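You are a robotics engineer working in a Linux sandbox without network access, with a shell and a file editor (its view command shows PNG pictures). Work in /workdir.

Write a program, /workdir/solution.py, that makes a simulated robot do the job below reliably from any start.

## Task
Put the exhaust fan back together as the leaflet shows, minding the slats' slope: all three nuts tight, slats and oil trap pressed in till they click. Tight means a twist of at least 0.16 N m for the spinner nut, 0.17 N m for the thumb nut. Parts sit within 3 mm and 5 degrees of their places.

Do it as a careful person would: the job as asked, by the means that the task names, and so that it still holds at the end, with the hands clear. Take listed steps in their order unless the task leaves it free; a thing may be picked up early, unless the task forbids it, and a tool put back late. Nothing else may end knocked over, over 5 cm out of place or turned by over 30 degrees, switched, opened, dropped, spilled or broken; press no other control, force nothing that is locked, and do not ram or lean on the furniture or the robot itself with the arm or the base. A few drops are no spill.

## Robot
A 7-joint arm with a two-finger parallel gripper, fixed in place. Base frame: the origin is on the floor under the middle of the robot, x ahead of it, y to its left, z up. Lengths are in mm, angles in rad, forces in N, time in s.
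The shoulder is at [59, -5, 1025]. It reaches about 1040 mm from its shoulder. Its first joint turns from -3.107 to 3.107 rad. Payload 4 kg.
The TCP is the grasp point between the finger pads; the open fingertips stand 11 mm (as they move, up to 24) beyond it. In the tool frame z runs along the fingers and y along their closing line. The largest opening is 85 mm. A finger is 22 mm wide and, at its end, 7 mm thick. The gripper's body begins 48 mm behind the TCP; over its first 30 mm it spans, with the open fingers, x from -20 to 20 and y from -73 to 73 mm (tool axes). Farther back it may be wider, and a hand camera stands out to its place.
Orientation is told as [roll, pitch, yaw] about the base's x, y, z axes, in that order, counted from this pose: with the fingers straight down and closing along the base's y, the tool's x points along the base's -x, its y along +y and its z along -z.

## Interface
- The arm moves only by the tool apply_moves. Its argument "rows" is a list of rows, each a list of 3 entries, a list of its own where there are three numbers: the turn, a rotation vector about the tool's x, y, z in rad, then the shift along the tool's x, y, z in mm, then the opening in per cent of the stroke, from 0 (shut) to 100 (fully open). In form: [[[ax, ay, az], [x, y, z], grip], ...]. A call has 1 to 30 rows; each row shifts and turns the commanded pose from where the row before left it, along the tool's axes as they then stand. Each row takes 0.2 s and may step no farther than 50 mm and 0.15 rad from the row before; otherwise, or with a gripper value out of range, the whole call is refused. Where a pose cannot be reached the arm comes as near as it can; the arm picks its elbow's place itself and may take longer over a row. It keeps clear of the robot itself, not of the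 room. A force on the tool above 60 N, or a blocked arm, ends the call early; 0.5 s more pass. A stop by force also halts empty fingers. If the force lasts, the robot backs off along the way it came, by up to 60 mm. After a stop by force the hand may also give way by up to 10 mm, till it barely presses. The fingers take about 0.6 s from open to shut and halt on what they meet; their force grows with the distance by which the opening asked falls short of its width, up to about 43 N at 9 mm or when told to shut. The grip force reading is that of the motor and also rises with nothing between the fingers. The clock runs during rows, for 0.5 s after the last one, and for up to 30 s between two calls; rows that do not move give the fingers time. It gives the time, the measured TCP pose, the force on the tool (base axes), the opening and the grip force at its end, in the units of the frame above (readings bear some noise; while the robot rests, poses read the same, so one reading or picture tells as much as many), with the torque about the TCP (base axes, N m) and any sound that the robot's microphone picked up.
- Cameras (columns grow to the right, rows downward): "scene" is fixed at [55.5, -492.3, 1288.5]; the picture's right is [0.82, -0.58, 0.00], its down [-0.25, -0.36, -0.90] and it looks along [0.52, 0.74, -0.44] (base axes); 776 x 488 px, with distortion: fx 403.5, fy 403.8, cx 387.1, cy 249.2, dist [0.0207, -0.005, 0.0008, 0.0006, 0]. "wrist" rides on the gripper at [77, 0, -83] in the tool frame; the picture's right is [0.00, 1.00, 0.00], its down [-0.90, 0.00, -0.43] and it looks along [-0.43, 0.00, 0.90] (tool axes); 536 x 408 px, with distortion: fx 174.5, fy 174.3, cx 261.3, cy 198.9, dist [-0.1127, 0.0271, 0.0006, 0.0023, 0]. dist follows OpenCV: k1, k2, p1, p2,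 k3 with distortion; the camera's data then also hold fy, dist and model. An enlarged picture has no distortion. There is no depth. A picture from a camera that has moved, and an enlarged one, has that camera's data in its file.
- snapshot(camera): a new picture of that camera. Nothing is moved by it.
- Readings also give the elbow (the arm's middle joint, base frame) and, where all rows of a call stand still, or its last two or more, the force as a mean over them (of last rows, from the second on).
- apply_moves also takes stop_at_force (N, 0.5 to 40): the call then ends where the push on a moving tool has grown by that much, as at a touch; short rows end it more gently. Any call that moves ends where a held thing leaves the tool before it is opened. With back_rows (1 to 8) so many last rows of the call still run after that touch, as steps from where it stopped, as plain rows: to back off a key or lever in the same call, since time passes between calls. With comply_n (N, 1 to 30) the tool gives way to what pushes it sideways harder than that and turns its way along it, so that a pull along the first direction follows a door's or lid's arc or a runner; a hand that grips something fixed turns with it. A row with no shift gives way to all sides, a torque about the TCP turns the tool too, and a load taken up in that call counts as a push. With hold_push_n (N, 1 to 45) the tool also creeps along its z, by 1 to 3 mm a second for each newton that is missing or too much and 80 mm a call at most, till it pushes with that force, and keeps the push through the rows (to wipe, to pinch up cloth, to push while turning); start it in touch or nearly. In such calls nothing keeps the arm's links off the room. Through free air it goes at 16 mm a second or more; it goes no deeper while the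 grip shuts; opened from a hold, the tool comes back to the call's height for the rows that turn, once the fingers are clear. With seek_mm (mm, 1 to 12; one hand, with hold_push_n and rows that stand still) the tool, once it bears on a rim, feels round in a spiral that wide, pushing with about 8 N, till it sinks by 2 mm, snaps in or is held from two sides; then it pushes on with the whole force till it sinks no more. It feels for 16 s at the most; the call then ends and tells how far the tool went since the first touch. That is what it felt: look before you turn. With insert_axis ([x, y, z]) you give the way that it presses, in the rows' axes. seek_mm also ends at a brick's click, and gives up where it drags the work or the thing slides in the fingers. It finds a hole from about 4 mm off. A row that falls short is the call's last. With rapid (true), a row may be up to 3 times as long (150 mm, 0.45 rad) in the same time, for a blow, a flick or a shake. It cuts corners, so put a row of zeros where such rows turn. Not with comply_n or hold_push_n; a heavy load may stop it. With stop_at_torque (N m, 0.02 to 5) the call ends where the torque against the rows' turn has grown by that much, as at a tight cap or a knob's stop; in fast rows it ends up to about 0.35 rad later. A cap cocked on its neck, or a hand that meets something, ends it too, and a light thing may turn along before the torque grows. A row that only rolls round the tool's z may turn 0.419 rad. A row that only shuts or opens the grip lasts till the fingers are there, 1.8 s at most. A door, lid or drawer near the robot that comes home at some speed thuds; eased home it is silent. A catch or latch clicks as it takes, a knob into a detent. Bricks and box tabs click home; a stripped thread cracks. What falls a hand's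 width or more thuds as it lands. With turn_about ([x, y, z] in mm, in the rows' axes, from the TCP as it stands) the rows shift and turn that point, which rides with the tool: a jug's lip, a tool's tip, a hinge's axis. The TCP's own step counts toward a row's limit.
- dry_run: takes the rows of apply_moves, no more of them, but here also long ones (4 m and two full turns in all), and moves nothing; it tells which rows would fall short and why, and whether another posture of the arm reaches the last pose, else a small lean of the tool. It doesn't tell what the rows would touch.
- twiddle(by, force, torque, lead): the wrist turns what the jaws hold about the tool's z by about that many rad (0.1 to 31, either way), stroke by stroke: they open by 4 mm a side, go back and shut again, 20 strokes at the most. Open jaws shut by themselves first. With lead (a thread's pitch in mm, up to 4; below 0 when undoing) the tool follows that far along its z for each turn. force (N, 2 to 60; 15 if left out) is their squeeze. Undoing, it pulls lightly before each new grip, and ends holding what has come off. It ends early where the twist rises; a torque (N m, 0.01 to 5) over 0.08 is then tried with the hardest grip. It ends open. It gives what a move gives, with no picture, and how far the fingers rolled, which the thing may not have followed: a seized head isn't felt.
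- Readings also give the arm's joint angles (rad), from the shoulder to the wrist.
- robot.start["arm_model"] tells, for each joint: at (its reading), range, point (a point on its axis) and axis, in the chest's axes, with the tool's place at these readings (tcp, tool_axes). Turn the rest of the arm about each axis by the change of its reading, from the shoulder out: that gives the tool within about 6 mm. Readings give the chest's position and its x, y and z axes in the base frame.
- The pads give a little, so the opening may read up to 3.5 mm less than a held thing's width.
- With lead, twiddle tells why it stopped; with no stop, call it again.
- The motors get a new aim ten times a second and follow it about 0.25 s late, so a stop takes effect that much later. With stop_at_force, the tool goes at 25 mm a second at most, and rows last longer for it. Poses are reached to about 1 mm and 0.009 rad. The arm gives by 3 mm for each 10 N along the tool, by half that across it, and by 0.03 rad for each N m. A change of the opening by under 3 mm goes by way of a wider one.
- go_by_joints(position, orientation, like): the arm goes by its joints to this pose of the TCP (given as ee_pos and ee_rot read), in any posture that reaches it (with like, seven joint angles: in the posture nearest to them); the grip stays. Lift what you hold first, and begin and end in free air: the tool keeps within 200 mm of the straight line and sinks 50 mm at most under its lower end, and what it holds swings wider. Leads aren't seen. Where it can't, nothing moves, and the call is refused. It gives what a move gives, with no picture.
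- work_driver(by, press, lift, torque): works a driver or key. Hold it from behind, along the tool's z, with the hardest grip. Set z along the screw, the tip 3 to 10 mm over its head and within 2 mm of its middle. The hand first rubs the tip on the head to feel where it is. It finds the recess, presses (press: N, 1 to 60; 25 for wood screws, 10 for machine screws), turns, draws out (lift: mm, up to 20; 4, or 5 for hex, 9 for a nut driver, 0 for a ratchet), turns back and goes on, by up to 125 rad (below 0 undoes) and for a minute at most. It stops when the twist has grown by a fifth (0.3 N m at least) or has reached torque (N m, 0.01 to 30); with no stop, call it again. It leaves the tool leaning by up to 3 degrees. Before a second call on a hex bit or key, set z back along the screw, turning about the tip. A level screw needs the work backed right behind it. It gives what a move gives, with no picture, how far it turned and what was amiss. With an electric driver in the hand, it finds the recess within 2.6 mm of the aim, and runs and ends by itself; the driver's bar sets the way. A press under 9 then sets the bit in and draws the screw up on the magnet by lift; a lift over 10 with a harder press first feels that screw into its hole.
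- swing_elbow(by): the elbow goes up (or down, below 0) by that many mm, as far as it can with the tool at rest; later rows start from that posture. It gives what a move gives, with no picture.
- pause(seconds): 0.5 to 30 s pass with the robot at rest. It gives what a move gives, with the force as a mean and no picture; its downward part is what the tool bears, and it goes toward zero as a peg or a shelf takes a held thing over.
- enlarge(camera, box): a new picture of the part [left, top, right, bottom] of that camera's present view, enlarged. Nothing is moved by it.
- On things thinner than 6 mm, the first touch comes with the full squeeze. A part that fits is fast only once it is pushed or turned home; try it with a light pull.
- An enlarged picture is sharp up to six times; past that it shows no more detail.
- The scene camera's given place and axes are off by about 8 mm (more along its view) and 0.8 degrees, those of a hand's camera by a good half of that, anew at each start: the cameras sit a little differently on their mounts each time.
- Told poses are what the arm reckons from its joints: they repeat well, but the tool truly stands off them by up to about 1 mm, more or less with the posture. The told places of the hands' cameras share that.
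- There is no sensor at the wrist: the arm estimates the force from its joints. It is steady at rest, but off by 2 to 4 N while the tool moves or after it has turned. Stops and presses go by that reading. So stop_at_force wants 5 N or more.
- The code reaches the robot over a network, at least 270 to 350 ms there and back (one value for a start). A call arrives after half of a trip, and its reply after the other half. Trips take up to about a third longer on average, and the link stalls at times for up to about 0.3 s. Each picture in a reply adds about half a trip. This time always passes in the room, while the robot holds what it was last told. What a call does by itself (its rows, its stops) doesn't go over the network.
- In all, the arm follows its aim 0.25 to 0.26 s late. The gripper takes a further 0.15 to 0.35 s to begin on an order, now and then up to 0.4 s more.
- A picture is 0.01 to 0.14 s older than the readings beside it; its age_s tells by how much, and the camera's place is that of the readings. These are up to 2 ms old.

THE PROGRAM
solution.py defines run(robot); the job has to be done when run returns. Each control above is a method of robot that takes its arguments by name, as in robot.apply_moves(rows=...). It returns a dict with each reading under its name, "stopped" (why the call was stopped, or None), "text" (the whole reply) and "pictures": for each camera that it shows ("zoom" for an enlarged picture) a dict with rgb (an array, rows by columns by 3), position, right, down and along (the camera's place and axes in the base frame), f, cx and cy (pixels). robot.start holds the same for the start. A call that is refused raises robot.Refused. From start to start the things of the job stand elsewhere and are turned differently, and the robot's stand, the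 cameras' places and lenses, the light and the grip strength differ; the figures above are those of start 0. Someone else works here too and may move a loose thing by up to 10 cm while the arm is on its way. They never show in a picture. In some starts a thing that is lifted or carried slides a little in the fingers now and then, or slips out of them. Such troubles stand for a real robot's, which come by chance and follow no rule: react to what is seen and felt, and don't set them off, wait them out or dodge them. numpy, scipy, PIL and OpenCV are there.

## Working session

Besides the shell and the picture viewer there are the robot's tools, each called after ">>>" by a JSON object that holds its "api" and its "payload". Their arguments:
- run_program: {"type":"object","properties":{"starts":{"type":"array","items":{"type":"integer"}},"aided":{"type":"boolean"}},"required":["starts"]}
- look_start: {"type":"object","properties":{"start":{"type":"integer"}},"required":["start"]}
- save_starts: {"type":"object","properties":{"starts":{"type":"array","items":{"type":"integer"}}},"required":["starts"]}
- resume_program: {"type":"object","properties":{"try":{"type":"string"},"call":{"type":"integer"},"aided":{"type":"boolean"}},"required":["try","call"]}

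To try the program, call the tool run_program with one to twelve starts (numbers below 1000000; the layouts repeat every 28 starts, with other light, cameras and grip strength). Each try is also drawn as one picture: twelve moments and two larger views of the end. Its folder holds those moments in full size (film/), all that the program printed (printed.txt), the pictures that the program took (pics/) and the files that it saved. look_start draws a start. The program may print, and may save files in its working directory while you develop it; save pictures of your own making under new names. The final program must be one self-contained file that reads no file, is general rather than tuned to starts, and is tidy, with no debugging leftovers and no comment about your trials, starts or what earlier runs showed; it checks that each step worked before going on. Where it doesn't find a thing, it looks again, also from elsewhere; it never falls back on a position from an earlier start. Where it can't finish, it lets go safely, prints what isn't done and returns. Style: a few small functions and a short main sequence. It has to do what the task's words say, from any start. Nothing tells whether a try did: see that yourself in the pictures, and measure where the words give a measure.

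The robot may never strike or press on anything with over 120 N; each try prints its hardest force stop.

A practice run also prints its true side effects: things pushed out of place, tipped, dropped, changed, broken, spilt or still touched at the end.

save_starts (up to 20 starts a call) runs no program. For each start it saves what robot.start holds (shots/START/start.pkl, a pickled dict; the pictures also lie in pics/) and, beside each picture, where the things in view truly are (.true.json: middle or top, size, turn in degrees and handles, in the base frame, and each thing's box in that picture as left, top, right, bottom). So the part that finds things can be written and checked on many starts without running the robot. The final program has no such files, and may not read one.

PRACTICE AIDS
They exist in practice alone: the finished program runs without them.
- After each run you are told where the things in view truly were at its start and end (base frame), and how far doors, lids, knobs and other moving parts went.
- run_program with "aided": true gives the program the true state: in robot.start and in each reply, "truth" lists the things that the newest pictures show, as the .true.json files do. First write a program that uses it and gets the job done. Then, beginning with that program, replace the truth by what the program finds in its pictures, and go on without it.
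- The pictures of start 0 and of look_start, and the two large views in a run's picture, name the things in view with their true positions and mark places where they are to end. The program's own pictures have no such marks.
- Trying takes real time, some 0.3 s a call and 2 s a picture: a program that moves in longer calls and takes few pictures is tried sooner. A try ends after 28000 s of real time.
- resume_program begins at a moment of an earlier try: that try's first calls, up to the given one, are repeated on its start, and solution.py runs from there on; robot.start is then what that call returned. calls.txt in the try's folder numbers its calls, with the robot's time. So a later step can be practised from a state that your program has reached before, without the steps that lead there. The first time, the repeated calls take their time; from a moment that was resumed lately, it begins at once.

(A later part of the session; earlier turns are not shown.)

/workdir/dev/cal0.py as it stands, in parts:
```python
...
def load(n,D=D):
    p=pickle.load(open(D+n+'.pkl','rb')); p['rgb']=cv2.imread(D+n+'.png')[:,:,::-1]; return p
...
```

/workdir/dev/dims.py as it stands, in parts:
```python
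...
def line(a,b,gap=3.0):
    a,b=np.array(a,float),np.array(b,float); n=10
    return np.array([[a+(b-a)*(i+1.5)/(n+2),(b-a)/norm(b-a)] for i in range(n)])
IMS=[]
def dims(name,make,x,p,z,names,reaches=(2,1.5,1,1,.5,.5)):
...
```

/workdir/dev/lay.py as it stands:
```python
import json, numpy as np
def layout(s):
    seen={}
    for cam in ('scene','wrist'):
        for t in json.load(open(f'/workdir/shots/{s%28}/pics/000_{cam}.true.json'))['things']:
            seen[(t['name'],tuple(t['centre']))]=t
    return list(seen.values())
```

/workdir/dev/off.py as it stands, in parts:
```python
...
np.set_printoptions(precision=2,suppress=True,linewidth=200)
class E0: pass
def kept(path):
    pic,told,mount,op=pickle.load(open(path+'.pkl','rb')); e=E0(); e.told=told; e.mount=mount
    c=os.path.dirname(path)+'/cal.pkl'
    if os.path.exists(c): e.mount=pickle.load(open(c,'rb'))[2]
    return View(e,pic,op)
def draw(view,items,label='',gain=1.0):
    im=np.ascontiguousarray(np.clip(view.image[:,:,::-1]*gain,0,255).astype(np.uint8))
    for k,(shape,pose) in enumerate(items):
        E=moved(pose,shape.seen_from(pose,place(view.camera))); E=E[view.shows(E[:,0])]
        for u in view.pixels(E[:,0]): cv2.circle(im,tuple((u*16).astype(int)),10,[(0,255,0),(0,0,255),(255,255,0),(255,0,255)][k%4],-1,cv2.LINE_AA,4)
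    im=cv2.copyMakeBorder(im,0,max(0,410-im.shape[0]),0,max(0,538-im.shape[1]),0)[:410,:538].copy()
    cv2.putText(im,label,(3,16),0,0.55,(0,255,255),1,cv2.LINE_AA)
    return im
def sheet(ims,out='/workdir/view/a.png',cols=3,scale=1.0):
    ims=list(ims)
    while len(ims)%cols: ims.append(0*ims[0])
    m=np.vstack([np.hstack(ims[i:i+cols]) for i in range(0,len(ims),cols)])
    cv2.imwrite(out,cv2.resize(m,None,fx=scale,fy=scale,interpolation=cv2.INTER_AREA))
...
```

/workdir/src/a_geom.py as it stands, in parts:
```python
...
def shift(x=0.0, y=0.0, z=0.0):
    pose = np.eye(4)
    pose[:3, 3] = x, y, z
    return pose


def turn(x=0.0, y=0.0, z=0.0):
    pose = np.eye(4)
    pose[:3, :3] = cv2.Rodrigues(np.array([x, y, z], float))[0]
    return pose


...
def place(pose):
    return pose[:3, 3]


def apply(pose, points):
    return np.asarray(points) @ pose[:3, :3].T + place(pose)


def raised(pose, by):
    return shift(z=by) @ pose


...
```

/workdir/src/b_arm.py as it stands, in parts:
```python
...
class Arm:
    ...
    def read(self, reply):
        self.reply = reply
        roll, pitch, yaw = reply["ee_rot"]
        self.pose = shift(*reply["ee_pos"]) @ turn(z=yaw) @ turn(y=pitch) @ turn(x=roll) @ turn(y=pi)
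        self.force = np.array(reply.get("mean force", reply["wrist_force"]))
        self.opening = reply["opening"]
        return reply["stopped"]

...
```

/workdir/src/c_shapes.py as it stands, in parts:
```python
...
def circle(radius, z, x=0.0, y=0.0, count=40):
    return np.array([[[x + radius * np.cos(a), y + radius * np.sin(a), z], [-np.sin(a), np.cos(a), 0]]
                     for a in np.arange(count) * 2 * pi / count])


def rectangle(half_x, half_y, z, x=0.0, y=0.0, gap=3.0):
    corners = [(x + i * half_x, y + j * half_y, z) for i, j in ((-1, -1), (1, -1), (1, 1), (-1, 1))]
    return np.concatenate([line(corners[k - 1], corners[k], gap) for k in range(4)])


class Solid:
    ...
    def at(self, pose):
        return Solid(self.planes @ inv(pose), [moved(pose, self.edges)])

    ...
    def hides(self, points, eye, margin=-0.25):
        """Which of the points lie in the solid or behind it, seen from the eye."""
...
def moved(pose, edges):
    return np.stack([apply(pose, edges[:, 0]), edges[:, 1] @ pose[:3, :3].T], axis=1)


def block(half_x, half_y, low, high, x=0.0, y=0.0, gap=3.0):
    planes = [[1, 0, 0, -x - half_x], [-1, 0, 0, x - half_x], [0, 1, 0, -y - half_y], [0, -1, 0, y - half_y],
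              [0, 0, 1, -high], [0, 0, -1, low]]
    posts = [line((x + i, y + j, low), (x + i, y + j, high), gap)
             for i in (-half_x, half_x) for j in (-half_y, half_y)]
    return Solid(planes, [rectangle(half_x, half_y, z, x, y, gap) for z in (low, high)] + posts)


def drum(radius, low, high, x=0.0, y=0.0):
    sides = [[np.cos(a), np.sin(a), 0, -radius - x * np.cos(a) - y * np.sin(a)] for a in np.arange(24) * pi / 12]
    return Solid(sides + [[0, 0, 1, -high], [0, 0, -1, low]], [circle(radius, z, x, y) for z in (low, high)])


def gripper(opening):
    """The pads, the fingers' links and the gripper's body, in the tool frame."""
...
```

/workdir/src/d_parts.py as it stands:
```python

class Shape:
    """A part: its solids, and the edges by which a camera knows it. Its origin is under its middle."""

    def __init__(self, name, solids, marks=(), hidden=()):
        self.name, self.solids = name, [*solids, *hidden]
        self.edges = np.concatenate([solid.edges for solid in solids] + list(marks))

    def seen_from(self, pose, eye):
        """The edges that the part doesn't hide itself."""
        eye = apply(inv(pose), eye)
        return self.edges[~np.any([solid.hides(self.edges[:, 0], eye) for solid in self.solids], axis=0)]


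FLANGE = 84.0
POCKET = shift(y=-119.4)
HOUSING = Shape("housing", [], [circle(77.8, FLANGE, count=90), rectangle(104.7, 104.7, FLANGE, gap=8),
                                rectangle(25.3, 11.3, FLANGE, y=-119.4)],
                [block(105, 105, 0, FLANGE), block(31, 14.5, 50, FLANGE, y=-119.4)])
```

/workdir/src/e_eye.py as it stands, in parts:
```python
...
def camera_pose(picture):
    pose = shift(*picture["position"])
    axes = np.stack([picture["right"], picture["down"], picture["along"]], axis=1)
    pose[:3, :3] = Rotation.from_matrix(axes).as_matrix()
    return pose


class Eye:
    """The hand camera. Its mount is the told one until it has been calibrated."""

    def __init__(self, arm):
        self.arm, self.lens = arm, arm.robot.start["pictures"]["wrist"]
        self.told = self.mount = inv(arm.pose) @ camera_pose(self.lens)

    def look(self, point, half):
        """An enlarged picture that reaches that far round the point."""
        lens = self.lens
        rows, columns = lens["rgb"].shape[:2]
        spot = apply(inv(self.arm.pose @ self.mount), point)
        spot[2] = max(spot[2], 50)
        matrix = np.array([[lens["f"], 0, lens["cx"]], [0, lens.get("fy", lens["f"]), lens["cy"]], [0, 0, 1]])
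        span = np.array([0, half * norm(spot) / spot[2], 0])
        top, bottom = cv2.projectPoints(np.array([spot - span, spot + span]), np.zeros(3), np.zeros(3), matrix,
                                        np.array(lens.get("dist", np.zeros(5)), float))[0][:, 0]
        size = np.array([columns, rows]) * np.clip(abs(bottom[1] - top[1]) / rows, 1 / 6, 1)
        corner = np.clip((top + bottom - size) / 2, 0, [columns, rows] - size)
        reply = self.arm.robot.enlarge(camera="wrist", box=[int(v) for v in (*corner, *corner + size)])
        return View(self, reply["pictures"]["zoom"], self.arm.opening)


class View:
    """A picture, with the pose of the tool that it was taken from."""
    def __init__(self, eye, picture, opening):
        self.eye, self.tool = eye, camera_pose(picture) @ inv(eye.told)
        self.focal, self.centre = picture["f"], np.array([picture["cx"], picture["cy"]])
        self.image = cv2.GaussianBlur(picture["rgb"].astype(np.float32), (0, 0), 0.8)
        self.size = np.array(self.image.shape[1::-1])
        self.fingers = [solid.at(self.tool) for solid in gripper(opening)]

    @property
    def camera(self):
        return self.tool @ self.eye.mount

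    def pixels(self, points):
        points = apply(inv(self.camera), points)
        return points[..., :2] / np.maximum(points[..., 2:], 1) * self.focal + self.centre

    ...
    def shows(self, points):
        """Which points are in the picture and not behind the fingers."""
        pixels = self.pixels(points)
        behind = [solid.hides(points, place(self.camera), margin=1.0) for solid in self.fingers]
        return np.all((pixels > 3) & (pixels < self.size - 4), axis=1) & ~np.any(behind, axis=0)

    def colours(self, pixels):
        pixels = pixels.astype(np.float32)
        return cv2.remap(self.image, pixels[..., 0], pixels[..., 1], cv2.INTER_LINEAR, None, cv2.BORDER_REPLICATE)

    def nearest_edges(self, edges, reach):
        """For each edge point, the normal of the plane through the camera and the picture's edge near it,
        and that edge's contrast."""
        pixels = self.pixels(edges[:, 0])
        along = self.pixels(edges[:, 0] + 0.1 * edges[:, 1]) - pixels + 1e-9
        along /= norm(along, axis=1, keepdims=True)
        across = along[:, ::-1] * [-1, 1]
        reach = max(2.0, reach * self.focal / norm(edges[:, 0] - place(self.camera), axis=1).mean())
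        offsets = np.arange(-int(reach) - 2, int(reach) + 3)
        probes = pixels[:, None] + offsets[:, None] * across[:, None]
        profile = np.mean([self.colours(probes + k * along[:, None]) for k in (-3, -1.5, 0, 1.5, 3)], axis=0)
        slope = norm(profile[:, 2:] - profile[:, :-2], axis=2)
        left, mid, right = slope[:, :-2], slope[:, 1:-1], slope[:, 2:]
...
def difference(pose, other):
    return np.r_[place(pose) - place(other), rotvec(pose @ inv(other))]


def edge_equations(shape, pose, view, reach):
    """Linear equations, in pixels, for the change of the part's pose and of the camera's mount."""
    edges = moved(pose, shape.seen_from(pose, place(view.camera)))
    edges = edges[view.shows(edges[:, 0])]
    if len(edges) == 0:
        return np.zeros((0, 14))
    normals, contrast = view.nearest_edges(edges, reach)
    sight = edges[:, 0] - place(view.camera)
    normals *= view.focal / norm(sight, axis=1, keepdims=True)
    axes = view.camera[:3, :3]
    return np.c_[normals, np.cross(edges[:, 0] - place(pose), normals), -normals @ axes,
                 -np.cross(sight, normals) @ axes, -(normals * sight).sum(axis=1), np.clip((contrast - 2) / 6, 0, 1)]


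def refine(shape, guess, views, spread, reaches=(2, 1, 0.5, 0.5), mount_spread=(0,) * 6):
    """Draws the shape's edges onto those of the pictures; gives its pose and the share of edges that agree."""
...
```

View /workdir/view/a.png

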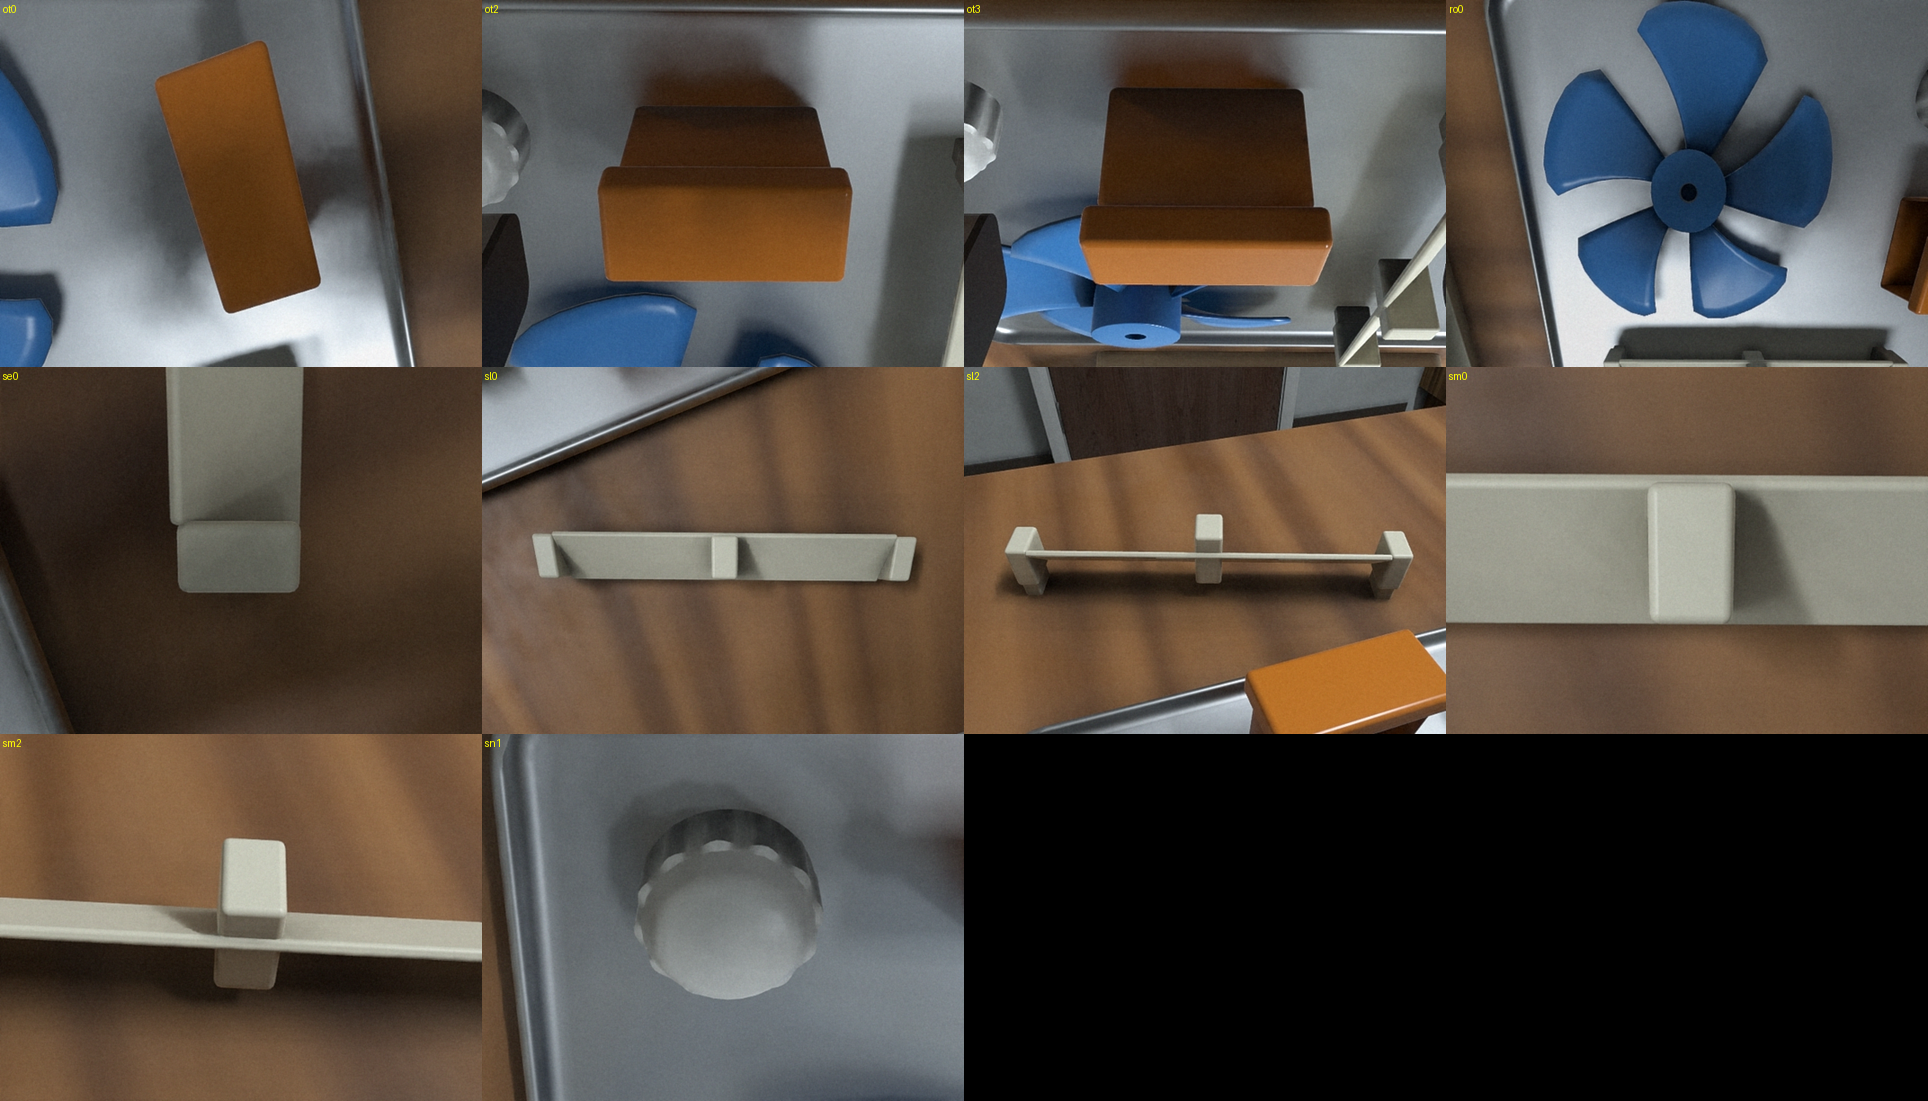

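```bash
cd /workdir && cat >> dev/off.py <<'EOF'
exec(open('/workdir/dev/lay.py').read())
S15=(0,3,5,6,10,12,19,22,23,24,25,27)
def tpose(t): return shift(*t['centre'][:2],t['foot_top_z'][0])@turn(z=np.radians(t['yaw']))
def closeups(s,name=None,run='015'):
    D=f'/workdir/runs/{run}_start{s}/'
    for i,t in enumerate(pickle.load(open(D+'things.pkl','rb'))):
        fs=sorted(glob.glob(D+f'p{i}_?.pkl'))
        if fs and (name is None or name in t['name']): yield t,[kept(f[:-4]) for f in fs]
def survey15(s,run='015'): return [kept(f[:-4]) for f in sorted(glob.glob(f'/workdir/runs/{run}_start{s}/sv?.pkl'))]
EOF
cat > /tmp/c.py <<'EOF'
exec(open('/workdir/dev/off.py').read())
import collections
# recalibrate with more passes
for s in S15:
    D=f'/workdir/runs/015_start{s}/'; H,told,m=pickle.load(open(D+'cal.pkl','rb'))
    V=[kept(D+f'cal{k}') for k in range(6)]
    for v in V: v.eye=V[0].eye
    V[0].eye.mount=told; h=[t for t in layout(s) if 'housing' in t['name']][0]; H0=tpose(h)@shift(y=14.5)
    H,sc=refine(HOUSING,H0,V,[9,9,9,0,0,.1],(12,8,6,4,3,2,1,.5,.5),[5,5,5,.02,.02,.02])
    pickle.dump((H,told,V[0].eye.mount),open(D+'cal.pkl','wb'))
    W=np.array([np.median(v.colours(v.pixels(apply(H,circle(90,84)[:,0]))[None])[0],0) for v in V])
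    print(s,round(sc,2),difference(H,H0)[:3],difference(V[0].eye.mount,m)[:3],'white',W[:,1].round(),np.median(W/W[:,1:2],0))
core={'shaft spacer':circle(7.5,9,count=8),'fibre washer':circle(8.5,3,count=8),'fan rotor':circle(11,25,count=8),'spinner nut':circle(8,15,count=8),'thumb nut':circle(7.5,12,count=8),'louvre slat':line((-85,0,20),(85,0,20),15),'oil trap':rectangle(18,6,40,gap=8),'louvre frame':rectangle(97,93,15,gap=40),'fan housing':circle(90,84,y=14.5,count=12)}
C=collections.defaultdict(list)
for s in S15:
    D=f'/workdir/runs/015_start{s}/'; H=pickle.load(open(D+'cal.pkl','rb'))[0]
    v=kept(D+'cal2'); W=np.median(v.colours(v.pixels(apply(H,circle(90,84)[:,0]))[None])[0],0); W/=W[1]
    V=survey15(s); T=pickle.load(open(D+'things.pkl','rb'))
    cl={tuple(t['centre']):vs for t,vs in closeups(s)}
    for t in T:
        if t['name'] in core and t['tilt']<5:
            P=apply(tpose(t),core[t['name']][:,0])
            for v in V+cl.get(tuple(t['centre']),[]):
                ok=v.shows(P)&~HOUSING.solids[0].at(H).hides(P,place(v.camera))
                if ok.all(): C[t['name']]+=list(v.colours(v.pixels(P)[None])[0]/W)
    for v in V:
        P=apply(shift(*place(H))@turn(z=np.radians(45 if s==27 else 0)),line((180,-60,0),(200,100,0),8)[:,0])
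        if v.shows(P).all(): C['wood']+=list(v.colours(v.pixels(P)[None])[0]/W)
for n,c in C.items():
    h=cv2.cvtColor(np.array(c,np.float32)[None],cv2.COLOR_RGB2HSV)[0]; h[:,0]=(h[:,0]+60)%360-60
    q=np.percentile(h,[1,5,50,95,99],axis=0); print(f'{n:14s}',len(c),'H',q[:,0].round(),'S',q[:,1],'V',q[:,2].round())
EOF
python /tmp/c.py
```

```text
0 0.99 [0.63 0.31 0.17] [-0. -0. -0.] white [183. 185. 190. 164. 209. 166.] [0.98 1.   0.92]
3 0.99 [0.68 0.88 0.32] [ 0. -0. -0.] white [184. 158. 156. 152. 157. 147.] [1.03 1.   0.93]
5 0.99 [-1.77 -0.5   1.23] [-0.  0. -0.] white [211. 205. 209. 170. 187. 179.] [0.97 1.   0.93]
6 1.0 [ 0.1  -0.96 -0.58] [-0.  0. -0.] white [201. 184. 196. 165. 194. 173.] [1.  1.  0.9]
10 0.99 [ 0.63 -0.4   0.52] [-0.  0. -0.] white [205. 234. 220. 194. 218. 201.] [0.99 1.   0.91]
12 1.0 [-0.4   0.18  0.14] [ 0. -0.  0.] white [246. 209. 230. 235. 247. 221.] [0.98 1.   0.95]
19 1.0 [-0.97  1.23 -0.36] [0. 0. 0.] white [184. 175. 176. 160. 175. 168.] [0.98 1.   0.96]
22 1.0 [-1.    0.66 -0.06] [-0.  0. -0.] white [219. 206. 213. 164. 229. 185.] [0.98 1.   0.97]
23 1.0 [0.61 0.52 0.22] [-0.  0. -0.] white [176. 158. 165. 157. 164. 157.] [1.   1.   0.91]
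24 1.0 [-0.73 -1.31  0.21] [-0.01  0.   -0.01] white [211. 189. 189. 177. 211. 185.] [0.99 1.   0.93]
25 0.99 [0.31 1.72 0.31] [-1.25  2.16 -1.04] white [201. 196. 191. 182. 210. 181.] [1.01 1.   0.88]
27 1.0 [ 1.38 -1.82  0.24] [-0. -0. -0.] white [212. 171. 175. 181. 196. 178.] [1.01 1.   0.91]
shaft spacer   512 H [37. 41. 43. 53. 58.] S [0.1  0.28 0.69 0.75 0.77] V [ 83.  90. 144. 257. 259.]
louvre frame   640 H [-44. -18.  17.  20.  22.] S [0.07 0.1  0.32 0.39 0.41] V [ 58.  66.  91. 129. 154.]
thumb nut      920 H [212. 218. 225. 233. 246.] S [0.08 0.11 0.15 0.18 0.19] V [ 32.  36.  63.  97. 118.]
fan housing    108 H [-13.  25. 218. 262. 273.] S [0.   0.   0.01 0.03 0.04] V [155. 158. 195. 224. 232.]
fan rotor      536 H [213. 213. 215. 217. 218.] S [0.5  0.58 0.7  0.74 0.74] V [121. 131. 164. 195. 201.]
louvre slat    2464 H [-22.  23.  51. 211. 263.] S [0.   0.   0.02 0.06 0.12] V [ 80. 105. 155. 206. 226.]
oil trap       530 H [ 7. 26. 28. 29. 29.] S [0.2  0.69 0.76 0.8  0.81] V [ 99. 116. 148. 179. 204.]
spinner nut    456 H [220. 221. 226. 229. 230.] S [0.08 0.08 0.09 0.11 0.12] V [145. 156. 199. 242. 255.]
wood           480 H [ 19.  21.  24.  26. 233.] S [0.06 0.37 0.43 0.46 0.48] V [ 76.  83. 109. 136. 165.]
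fibre washer   224 H [3. 4. 5. 7. 8.] S [0.54 0.57 0.6  0.63 0.65] V [ 95. 115. 144. 177. 187.]
```

```bash
cd /workdir && cat > /tmp/d2.py <<'EOF'
__name__='x'; exec(open('/workdir/dev/dims.py').read())
def slat(ex,ew,ey,e0,e1,fx,fy,mx,my,m0,m1,bw,bt,bz,ba):
    S=[block(mx,my,m0,m1),block(80,bw,-bt,bt).at(shift(z=bz)@turn(x=np.radians(ba)))]
    for s in (-1,1): S+=[block(ew,ey,e0,e1,x=s*ex),block(fx,fy,0,e0,x=s*ex)]
    return Shape('',S)
x0=[85,4.9,9.8,8,30,4,7.8,5.9,9.8,10,36,14.5,1.0,19,45]
dims('slat',slat,x0,[635,-352,-18],740.2,'sl0 sl2 sm0 sm2 se0',(1,.7,.5,.5,.3))
im=IMS[1:5]; IMS.clear()
for s in (5,22):
    for t,V in closeups(s,'slat'):
        if t['tilt']>5: im+=[draw(v,[],f'{s} {t["tilt"]}') for v in V[:2]]
for t,V in closeups(10,'trap'): im+=[draw(v,[]) for v in V]
for t,V in closeups(6,'trap'): im+=[draw(v,[]) for v in V]
sheet(im,cols=4,scale=.9)
EOF
python /tmp/d2.py
```

```text
slat [ 634.95 -352.05  -18.28] {'ex': 85.1, 'ew': 4.92, 'ey': 9.02, 'e0': 7.92, 'e1': 29.81, 'fx': 4.26, 'fy': 7.17, 'mx': 5.79, 'my': 9.37, 'm0': 10.4, 'm1': 34.45, 'bw': 14.99, 'bt': 0.91, 'bz': 19.09, 'ba': 46.59} 0.07
```

View /workdir/view/a.png

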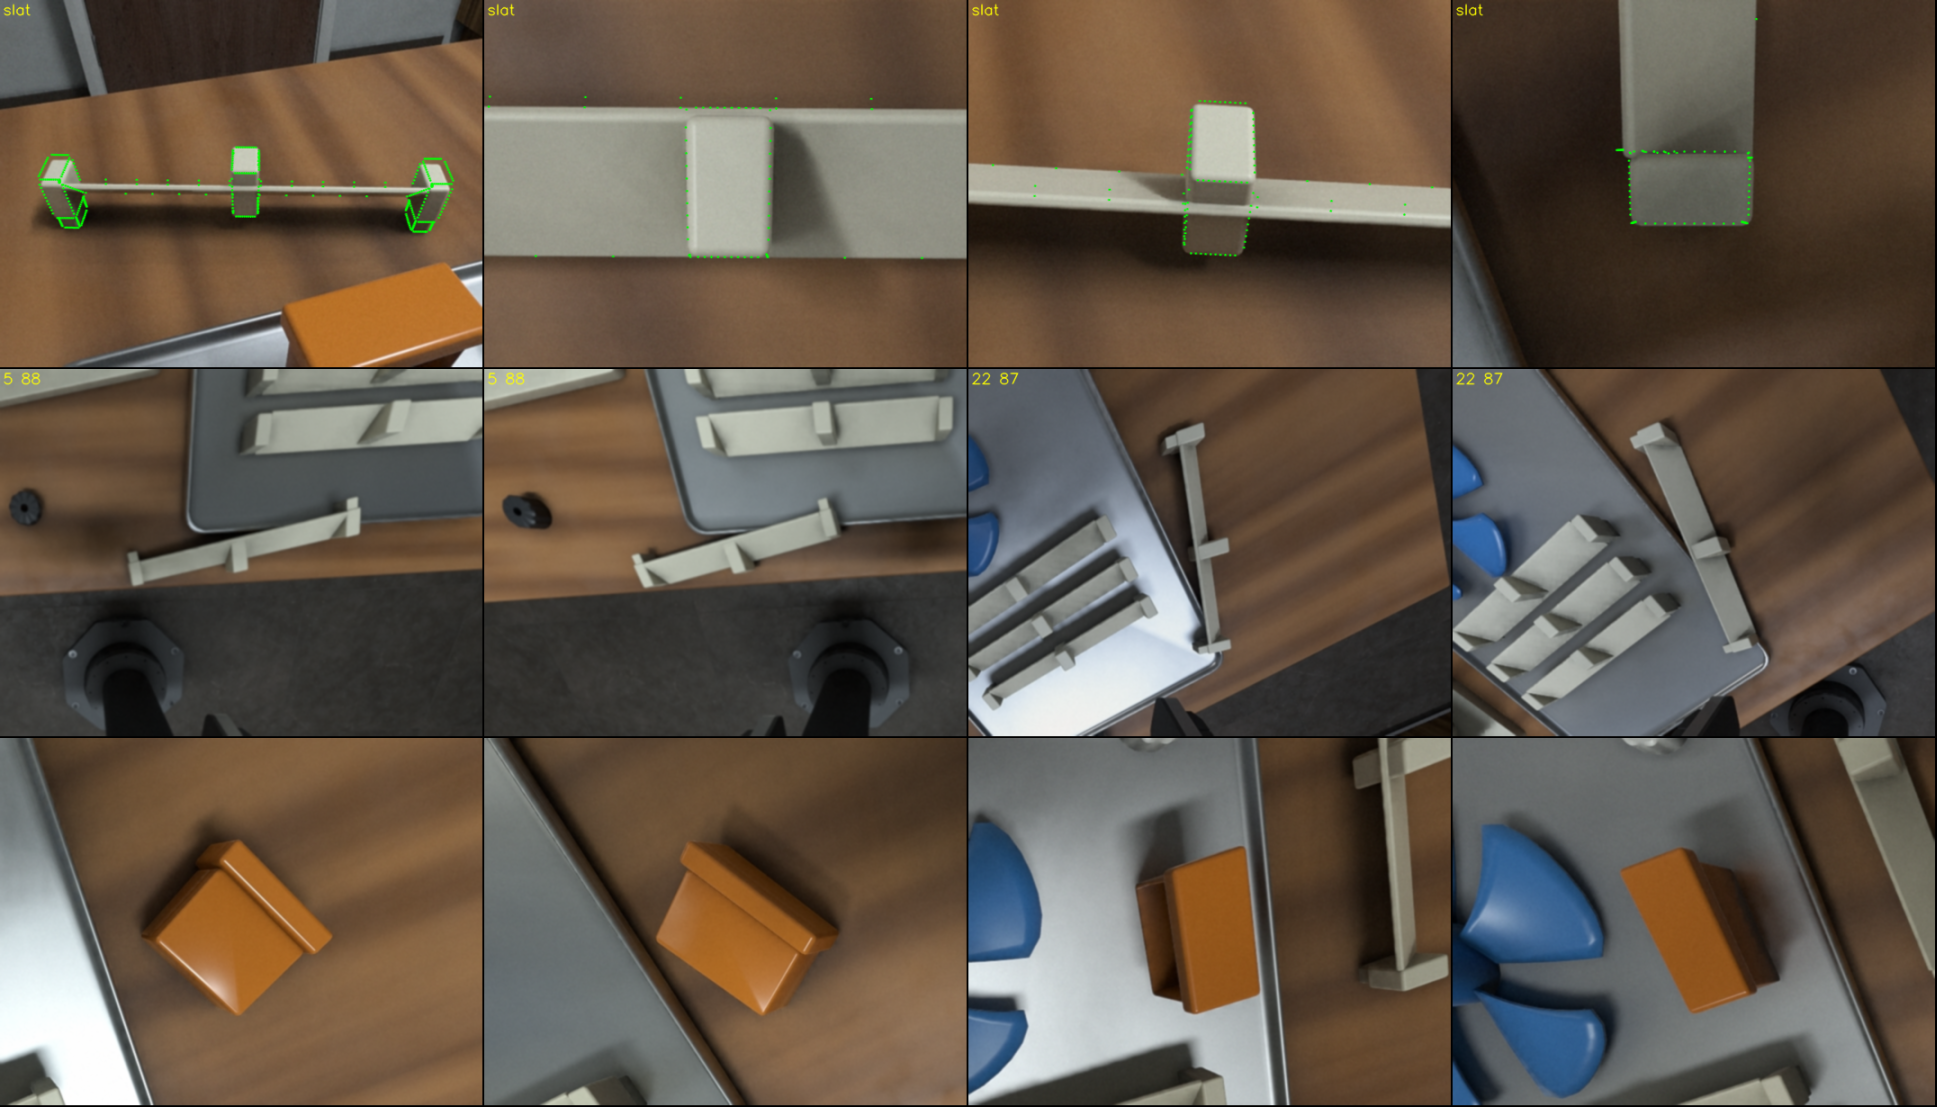

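```bash
cd /workdir && cat > /tmp/d2.py <<'EOF'
__name__='x'; exec(open('/workdir/dev/dims.py').read())
def slat(ex,ew,ey,e0,e1,fx,fy,mx,my,m0,m1,bw,bt,bz,ba):
    S=[block(mx,my,m0,m1),block(80,bw,-bt,bt).at(shift(z=bz)@turn(x=np.radians(ba)))]
    for s in (-1,1): S+=[block(ew,ey,e0,e1,x=s*ex),block(fx,fy,0,e0,x=s*ex)]
    return Shape('',S)
x0=[85,4.9,9.8,8,26,4,7.8,5.9,9.8,10,35,13,1.1,18,40]
dims('slat',slat,x0,[635,-352,-18.3],740.2,'sl0 sl2 sm0 sm2 se0',(1,1,.7,.5,.5,.3))
im=IMS[1:5]; IMS.clear()
sheet(im,cols=4,scale=.9)
import io,contextlib
R=[]
for s in (0,6,10,12,19,22,23,25):
    D=f'/workdir/runs/015_start{s}/'
    for i,t in enumerate(pickle.load(open(D+'things.pkl','rb'))):
        if 'frame' in t['name'] and 'tray' not in t['name']:
            def frame(A,B,a,b0,b1,sx,sw,sl,y0,pitch,hx,hy,hr,h):
                return Shape('',[],[rectangle(A,B,h),rectangle(a,(b1-b0)/2,h,y=(b0+b1)/2)]+[rectangle(sw,sl,h,s*sx,y0+k*pitch) for s in(-1,1) for k in range(-2,3)]+[circle(hr,h,s*hx,hy) for s in (-1,1)],[block(A,B,0,h)])
            with contextlib.redirect_stdout(io.StringIO()):
                R.append(dims('frame',frame,[105,105,78,-83,83,85,4.4,8.4,0,32,91,94,3.5,16],[*t['centre'][:2],t['yaw']],744,' '.join(os.path.basename(f)[:-4] for f in glob.glob(D+f'p{i}_?.pkl')),(2,1,.5))[3:])
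print(np.median(R,0),np.std(R,0))
EOF
python /tmp/d2.py
```

```text
slat [ 634.97 -352.08  -18.29] {'ex': 85.05, 'ew': 4.7, 'ey': 9.25, 'e0': 8.1, 'e1': 26.35, 'fx': 4.21, 'fy': 7.24, 'mx': 5.8, 'my': 9.38, 'm0': 10.38, 'm1': 34.42, 'bw': 12.74, 'bt': 1.14, 'bz': 17.92, 'ba': 42.99} 0.077
[104.95 104.78  77.9  -82.96  82.71  84.96   4.19   8.29  -0.07  31.97  90.9   93.76   3.22  15.1 ] [0.06 0.82 0.11 0.77 0.75 0.08 0.08 0.05 0.78 0.02 0.14 0.79 0.08 0.46]
```

View /workdir/view/a.png

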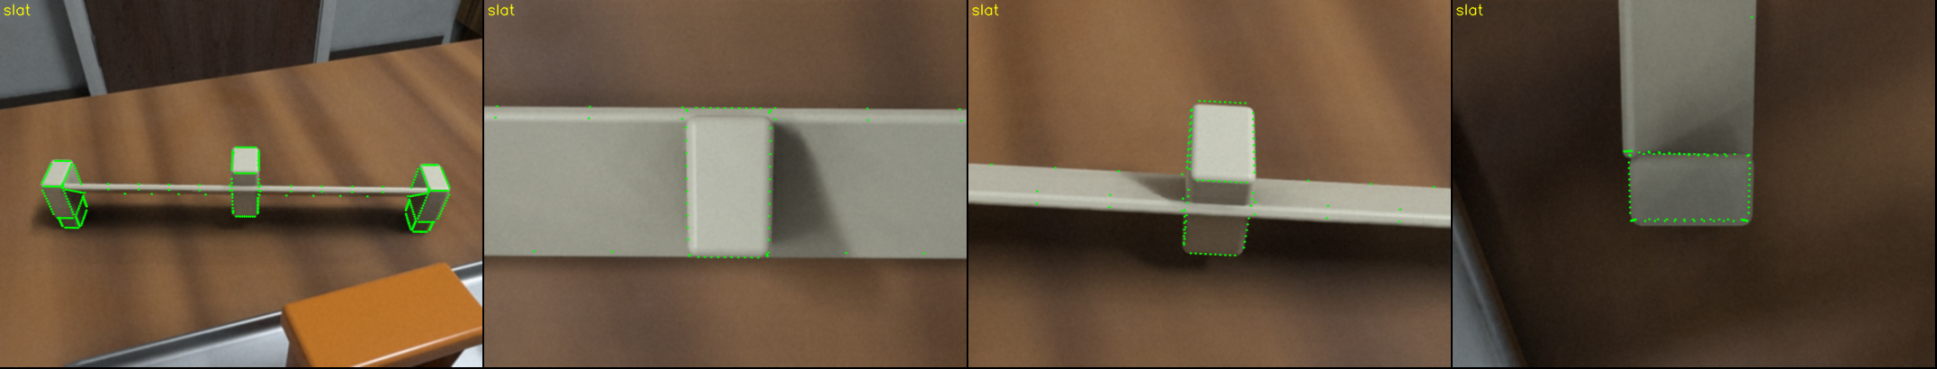

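```bash
cd /workdir && python - <<'EOF'
s=open('src/c_shapes.py').read()
s=s[:s.index('class Shape:')]+'''class Shape:
    """A part, with its origin under its middle. A camera knows it by its edges, and by the colour at its core
    (least and most hue, saturation and brightness). rolls are the ways in which it may lie."""

    def __init__(self, name, solids, edges, core, colour, rolls=(0,), rounded=False):
        self.name, self.solids, self.core, self.colour, self.rounded = name, solids, core[:, 0], colour, rounded
        self.edges = np.random.default_rng(0).permutation(np.concatenate(edges))
        self.hull = np.concatenate([solid.edges[:, 0] for solid in solids])
        self.middle = np.array([0, 0, self.hull[:, 2].max() / 2])
        self.radius = norm(self.hull - self.middle, axis=1).max()
        self.stances = [raised(turn(x=roll), -apply(turn(x=roll), self.hull)[:, 2].min()) for roll in rolls]

    def hides(self, pose, points, eye, margin=-0.25):
        points, eye = apply(inv(pose), points), apply(inv(pose), eye)
        return np.any([solid.hides(points, eye, margin) for solid in self.solids], axis=0)

    def seen_from(self, pose, eye, count=None):
        """The edges that the part doesn't hide itself."""
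        edges = moved(pose, self.edges[:count])
        return edges[~self.hides(pose, edges[:, 0], eye)]
'''
open('src/c_shapes.py','w').write(s)
open('src/d_parts.py','w').write('''

def edges_of(*solids):
    return [solid.edges for solid in solids]


def ring(name, radius, height, hole, colour, rolls):
    body = drum(radius, 0, height)
    return Shape(name, [body], [body.edges, circle(hole, height, count=20)],
                 circle((radius + hole) / 2, height - 1, count=6), colour, rolls, rounded=True)


FLANGE, BOSS, SHAFT_TIP, STUD_TIP, POCKET_Y = 84.0, 33.5, 83.5, 111.0, -119.4
STUDS = [(-91, 94), (91, 94)]
SLOTS = [64, 32, 0, -32, -64]
SLAT_SOLIDS = [block(5.8, 9.4, 10.3, 35, gap=2), block(80, 12.9, -1.1, 1.1, gap=8).at(shift(z=18.2) @ turn(x=0.75)),
               *[block(*size, x=x, gap=2.5) for x in (-85, 85) for size in ((4.8, 9.4, 8, 26.6), (4.1, 7.3, 0, 8))]]
TRAP_SOLIDS = [block(24.8, 10.7, 0, 35), block(27.7, 13.3, 35, 43.5)]

HOUSING = Shape("housing", [block(105, 105, 0, FLANGE), block(31, 14.5, 50, FLANGE, y=POCKET_Y),
                            *[drum(3, FLANGE, STUD_TIP, *stud) for stud in STUDS]],
                [circle(77.8, FLANGE, count=90), rectangle(104.7, 104.7, FLANGE, gap=8),
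                 rectangle(25.3, 11.3, FLANGE, y=POCKET_Y)],
                circle(92, FLANGE, count=12), [(-60, 0, 90), (300, 0.2, 300)])
SPACER = ring("spacer", 10.8, 9.8, 4.3, [(33, 0.08, 60), (75, 1, 300)], (0, pi / 2))
ROTOR = Shape("rotor", [drum(18, 0, 26), drum(73, 4, 22)], [circle(17.8, 25.7), circle(4.1, 26, count=24)],
              circle(11, 25, count=8), [(200, 0.35, 50), (228, 1, 300)], rounded=True)
WASHER = ring("washer", 12.8, 4, 4.3, [(-15, 0.3, 50), (13, 1, 300)], (0, 0.45, 0.85))
SPINNER = Shape("spinner nut", [drum(15.5, 0, 13), drum(11, 13, 18), drum(5, 18, 21)], edges_of(drum(15.5, 0, 13)),
                circle(8, 15, count=6), [(150, 0, 110), (300, 0.17, 300)], (0, pi / 2), rounded=True)
FRAME = Shape("frame", [block(*bar, 0, 15.6, x, y, gap=6) for bar, x, y in
                        (((13.5, 105), -91.5, 0), ((13.5, 105), 91.5, 0), ((78, 11), 0, -94), ((78, 11), 0, 94))],
              [rectangle(104.9, 104.9, 15.6, gap=12), rectangle(77.9, 82.8, 15.6, gap=12),
               *[circle(3.3, 15.6, *stud, count=24) for stud in STUDS],
               *[rectangle(4.2, 8.3, 15.6, x, y, gap=4) for x in (-85, 85) for y in SLOTS]],
              rectangle(97, 94, 15, gap=60), [(-60, 0, 35), (26, 0.5, 190)])
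THUMB_NUT = ring("thumb nut", 12.1, 13.6, 3.3, [(150, 0, 0), (300, 0.35, 140)], (0, pi / 2))
SLAT = Shape("slat", SLAT_SOLIDS, edges_of(*SLAT_SOLIDS), line((-100, 0, 18), (100, 0, 18), gap=22),
             [(-60, 0, 50), (300, 0.1, 300)], (0, pi / 2, -pi / 2))
TRAP = Shape("oil trap", TRAP_SOLIDS, edges_of(*TRAP_SOLIDS), rectangle(18, 4, 30, gap=12),
             [(20, 0.6, 40), (35, 1, 300)], (0, 1.5, -1.5, pi))
''')
s=open('src/e_eye.py').read()
s=s.replace("""        self.told = self.mount = inv(arm.pose) @ camera_pose(self.lens)
""","""        self.told = self.mount = inv(arm.pose) @ camera_pose(self.lens)
        self.white = np.array([1.0, 1.0, 0.92])
""")
s=s.replace("""        self.fingers = [solid.at(self.tool) for solid in gripper(opening)]
""","""        self.fingers = [solid.at(self.tool) for solid in gripper(opening)]
        dy, dx = np.gradient(self.image, axis=(0, 1))
        tensor = np.stack([dx * dx - dy * dy, 2 * dx * dy, dx * dx + dy * dy], axis=2).sum(axis=3)
        tensor = cv2.GaussianBlur(tensor, (0, 0), 1.0)
        self.grain = tensor[..., :2] / (tensor[..., 2:] + 20)
""")
s=s.replace("""    def colours(self, pixels):
        pixels = pixels.astype(np.float32)
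        return cv2.remap(self.image, pixels[..., 0], pixels[..., 1], cv2.INTER_LINEAR, None, cv2.BORDER_REPLICATE)
""","""    def colours(self, pixels):
        return sample(self.image, pixels, cv2.BORDER_REPLICATE)

    def coloured(self, shape):
        \"\"\"Where the picture has the part's colour.\"\"\"
        hsv = cv2.cvtColor((self.image / self.eye.white).astype(np.float32), cv2.COLOR_RGB2HSV)
        hsv[..., 0] = (hsv[..., 0] + 60) % 360 - 60
        return cv2.inRange(hsv, *np.array(shape.colour, float)) // 255

    def alignment(self, edges, offsets=np.zeros((1, 3))):
        \"\"\"For each offset and edge point, how clearly the picture has an edge of that direction there.\"\"\"
        middle = edges[:, 0] + offsets.mean(axis=0)
        u, v = (self.pixels(middle + 0.1 * edges[:, 1]) - self.pixels(middle)).T
        wanted = np.c_[v * v - u * u, -2 * u * v] / (u * u + v * v + 1e-9)[:, None]
        return (sample(self.grain, self.pixels(edges[:, 0] + offsets[:, None])) * wanted).sum(axis=2)
""")
s=s.replace("""class Eye:""","""def sample(image, pixels, border=cv2.BORDER_CONSTANT):
    return cv2.remap(image, pixels.astype(np.float32), None, cv2.INTER_LINEAR, None, border)


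class Eye:""")
s=s.replace("edges = moved(pose, shape.seen_from(pose, place(view.camera)))","edges = shape.seen_from(pose, place(view.camera))")
s+='''

def sightings(shape, view, table):
    """Rough poses on the table at which the picture may show the part, each with a score."""
    mask, eye = view.coloured(shape), place(view.camera)
    pitch = int(np.clip(np.sqrt(mask.sum() / 3000) + 1, 2, 3))
    rays = view.rays(pitch * np.argwhere(mask[::pitch, ::pitch])[:, ::-1])
    found = []
    for stance in shape.stances:
        count = 1 if shape.rounded and stance[2, 2] > 0.99 else int(np.clip(1.4 * shape.radius, 16, 120))
        for yaw in np.arange(count) * 2 * pi / count:
            pose = turn(z=yaw) @ stance
            core = apply(pose, shape.core)
            spots = eye + rays * ((table + 2 + core[0, 2] - eye[2]) / rays[:, 2:]) - core[0]
            for point in core[:0:-1]:
                spots = spots[sample(mask, view.pixels(spots + point)[None])[0] > 0] if len(spots) else spots
            if len(spots):
                edges = shape.seen_from(pose, eye - spots.mean(axis=0), count=200)
                spots = spots[np.argsort(-view.alignment(edges[:24], spots).mean(axis=1))[:150]]
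                scores = view.alignment(edges, spots).mean(axis=1)
                found += distinct([(score, shift(*spot) @ pose) for score, spot in zip(scores, spots) if score > 0.2], 15)
    return found


def distinct(scored, distance, angle=4.0, count=8):
    """The best of the scored poses, leaving out those that are near a better one."""
    kept = []
    for score, pose in sorted(scored, key=lambda pair: -pair[0]):
        if all(norm(place(pose) - place(other)) > distance or norm(pose[:3, :3] - other[:3, :3]) > 1.4 * angle
               for _, other in kept):
            kept.append((score, pose))
            if len(kept) == count:
                break
    return kept
'''
open('src/e_eye.py','w').write(s)
s=open('dev/off.py').read()
s=s.replace("E=moved(pose,shape.seen_from(pose,place(view.camera)))","E=shape.seen_from(pose,place(view.camera))")
s=s.replace("""    if os.path.exists(c): e.mount=pickle.load(open(c,'rb'))[2]
""","""    e.white=np.array([1,1,.92])
    if os.path.exists(c):
        H,_,e.mount=pickle.load(open(c,'rb'))
        if c not in WH:
            v=View(e,pickle.load(open(os.path.dirname(path)+'/cal2.pkl','rb'))[0],op); W=np.median(v.colours(v.pixels(apply(H,HOUSING.core))[None])[0],0); WH[c]=W/W[1]
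        e.white=WH[c]
""").replace("class E0: pass","class E0: pass\nWH={}\nKIND={'shaft spacer':SPACER,'fibre washer':WASHER,'fan rotor':ROTOR,'spinner nut':SPINNER,'thumb nut':THUMB_NUT,'louvre slat':SLAT,'oil trap':TRAP,'louvre frame':FRAME}")
open('dev/off.py','w').write(s)
EOF
cat > dev/t_scan.py <<'EOF'
exec(open('/workdir/dev/off.py').read())
from multiprocessing import Pool
cv2.setNumThreads(1)
def one(s):
    V=survey15(s); T=pickle.load(open(f'/workdir/runs/015_start{s}/things.pkl','rb')); out={}
    for n,sh in KIND.items():
        if sys.argv[1:] and not any(a in n for a in sys.argv[1:]): continue
        t0=time.time(); tr=[np.array(t['centre']) for t in T if t['name']==n]
        F=distinct([x for v in V for x in sightings(sh,v,740)],20,count=40)
        d=lambda P,c:norm((apply(P,sh.middle)-c)[:2])
        good=[max([sc for sc,P in F if d(P,c)<9],default=0) for c in tr]
        bad=[(sc,P) for sc,P in F if all(d(P,c)>=9 for c in tr)]
        out[n]=f"{s}:{min(good):.2f}/{bad[0][0] if bad else 0:.2f}",time.time()-t0
    return out
with Pool(2) as p: R=p.map(one,S15)
for n in R[0]: print(f'{n:13s}',' '.join(r[n][0] for r in R),f'{np.mean([r[n][1] for r in R]):.1f}s')
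EOF
export OMP_NUM_THREADS=1 OPENBLAS_NUM_THREADS=1; time python dev/t_scan.py
```

```text
Traceback (most recent call last):
  File "<stdin>", line 2, in <module>
ValueError: substring not found
multiprocessing.pool.RemoteTraceback: 
"""
Traceback (most recent call last):
  File "/workdir/dev/t_scan.py", line 6, in one
    for n,sh in KIND.items():
                ^^^^
NameError: name 'KIND' is not defined
"""

The above exception was the direct cause of the following exception:

Traceback (most recent call last):
  File "/workdir/dev/t_scan.py", line 15, in <module>
    with Pool(2) as p: R=p.map(one,S15)
                         ~~~~~^^^^^^^^^
NameError: name 'KIND' is not defined

real	0m0.565s
user	0m0.649s
sys	0m0.059s
```

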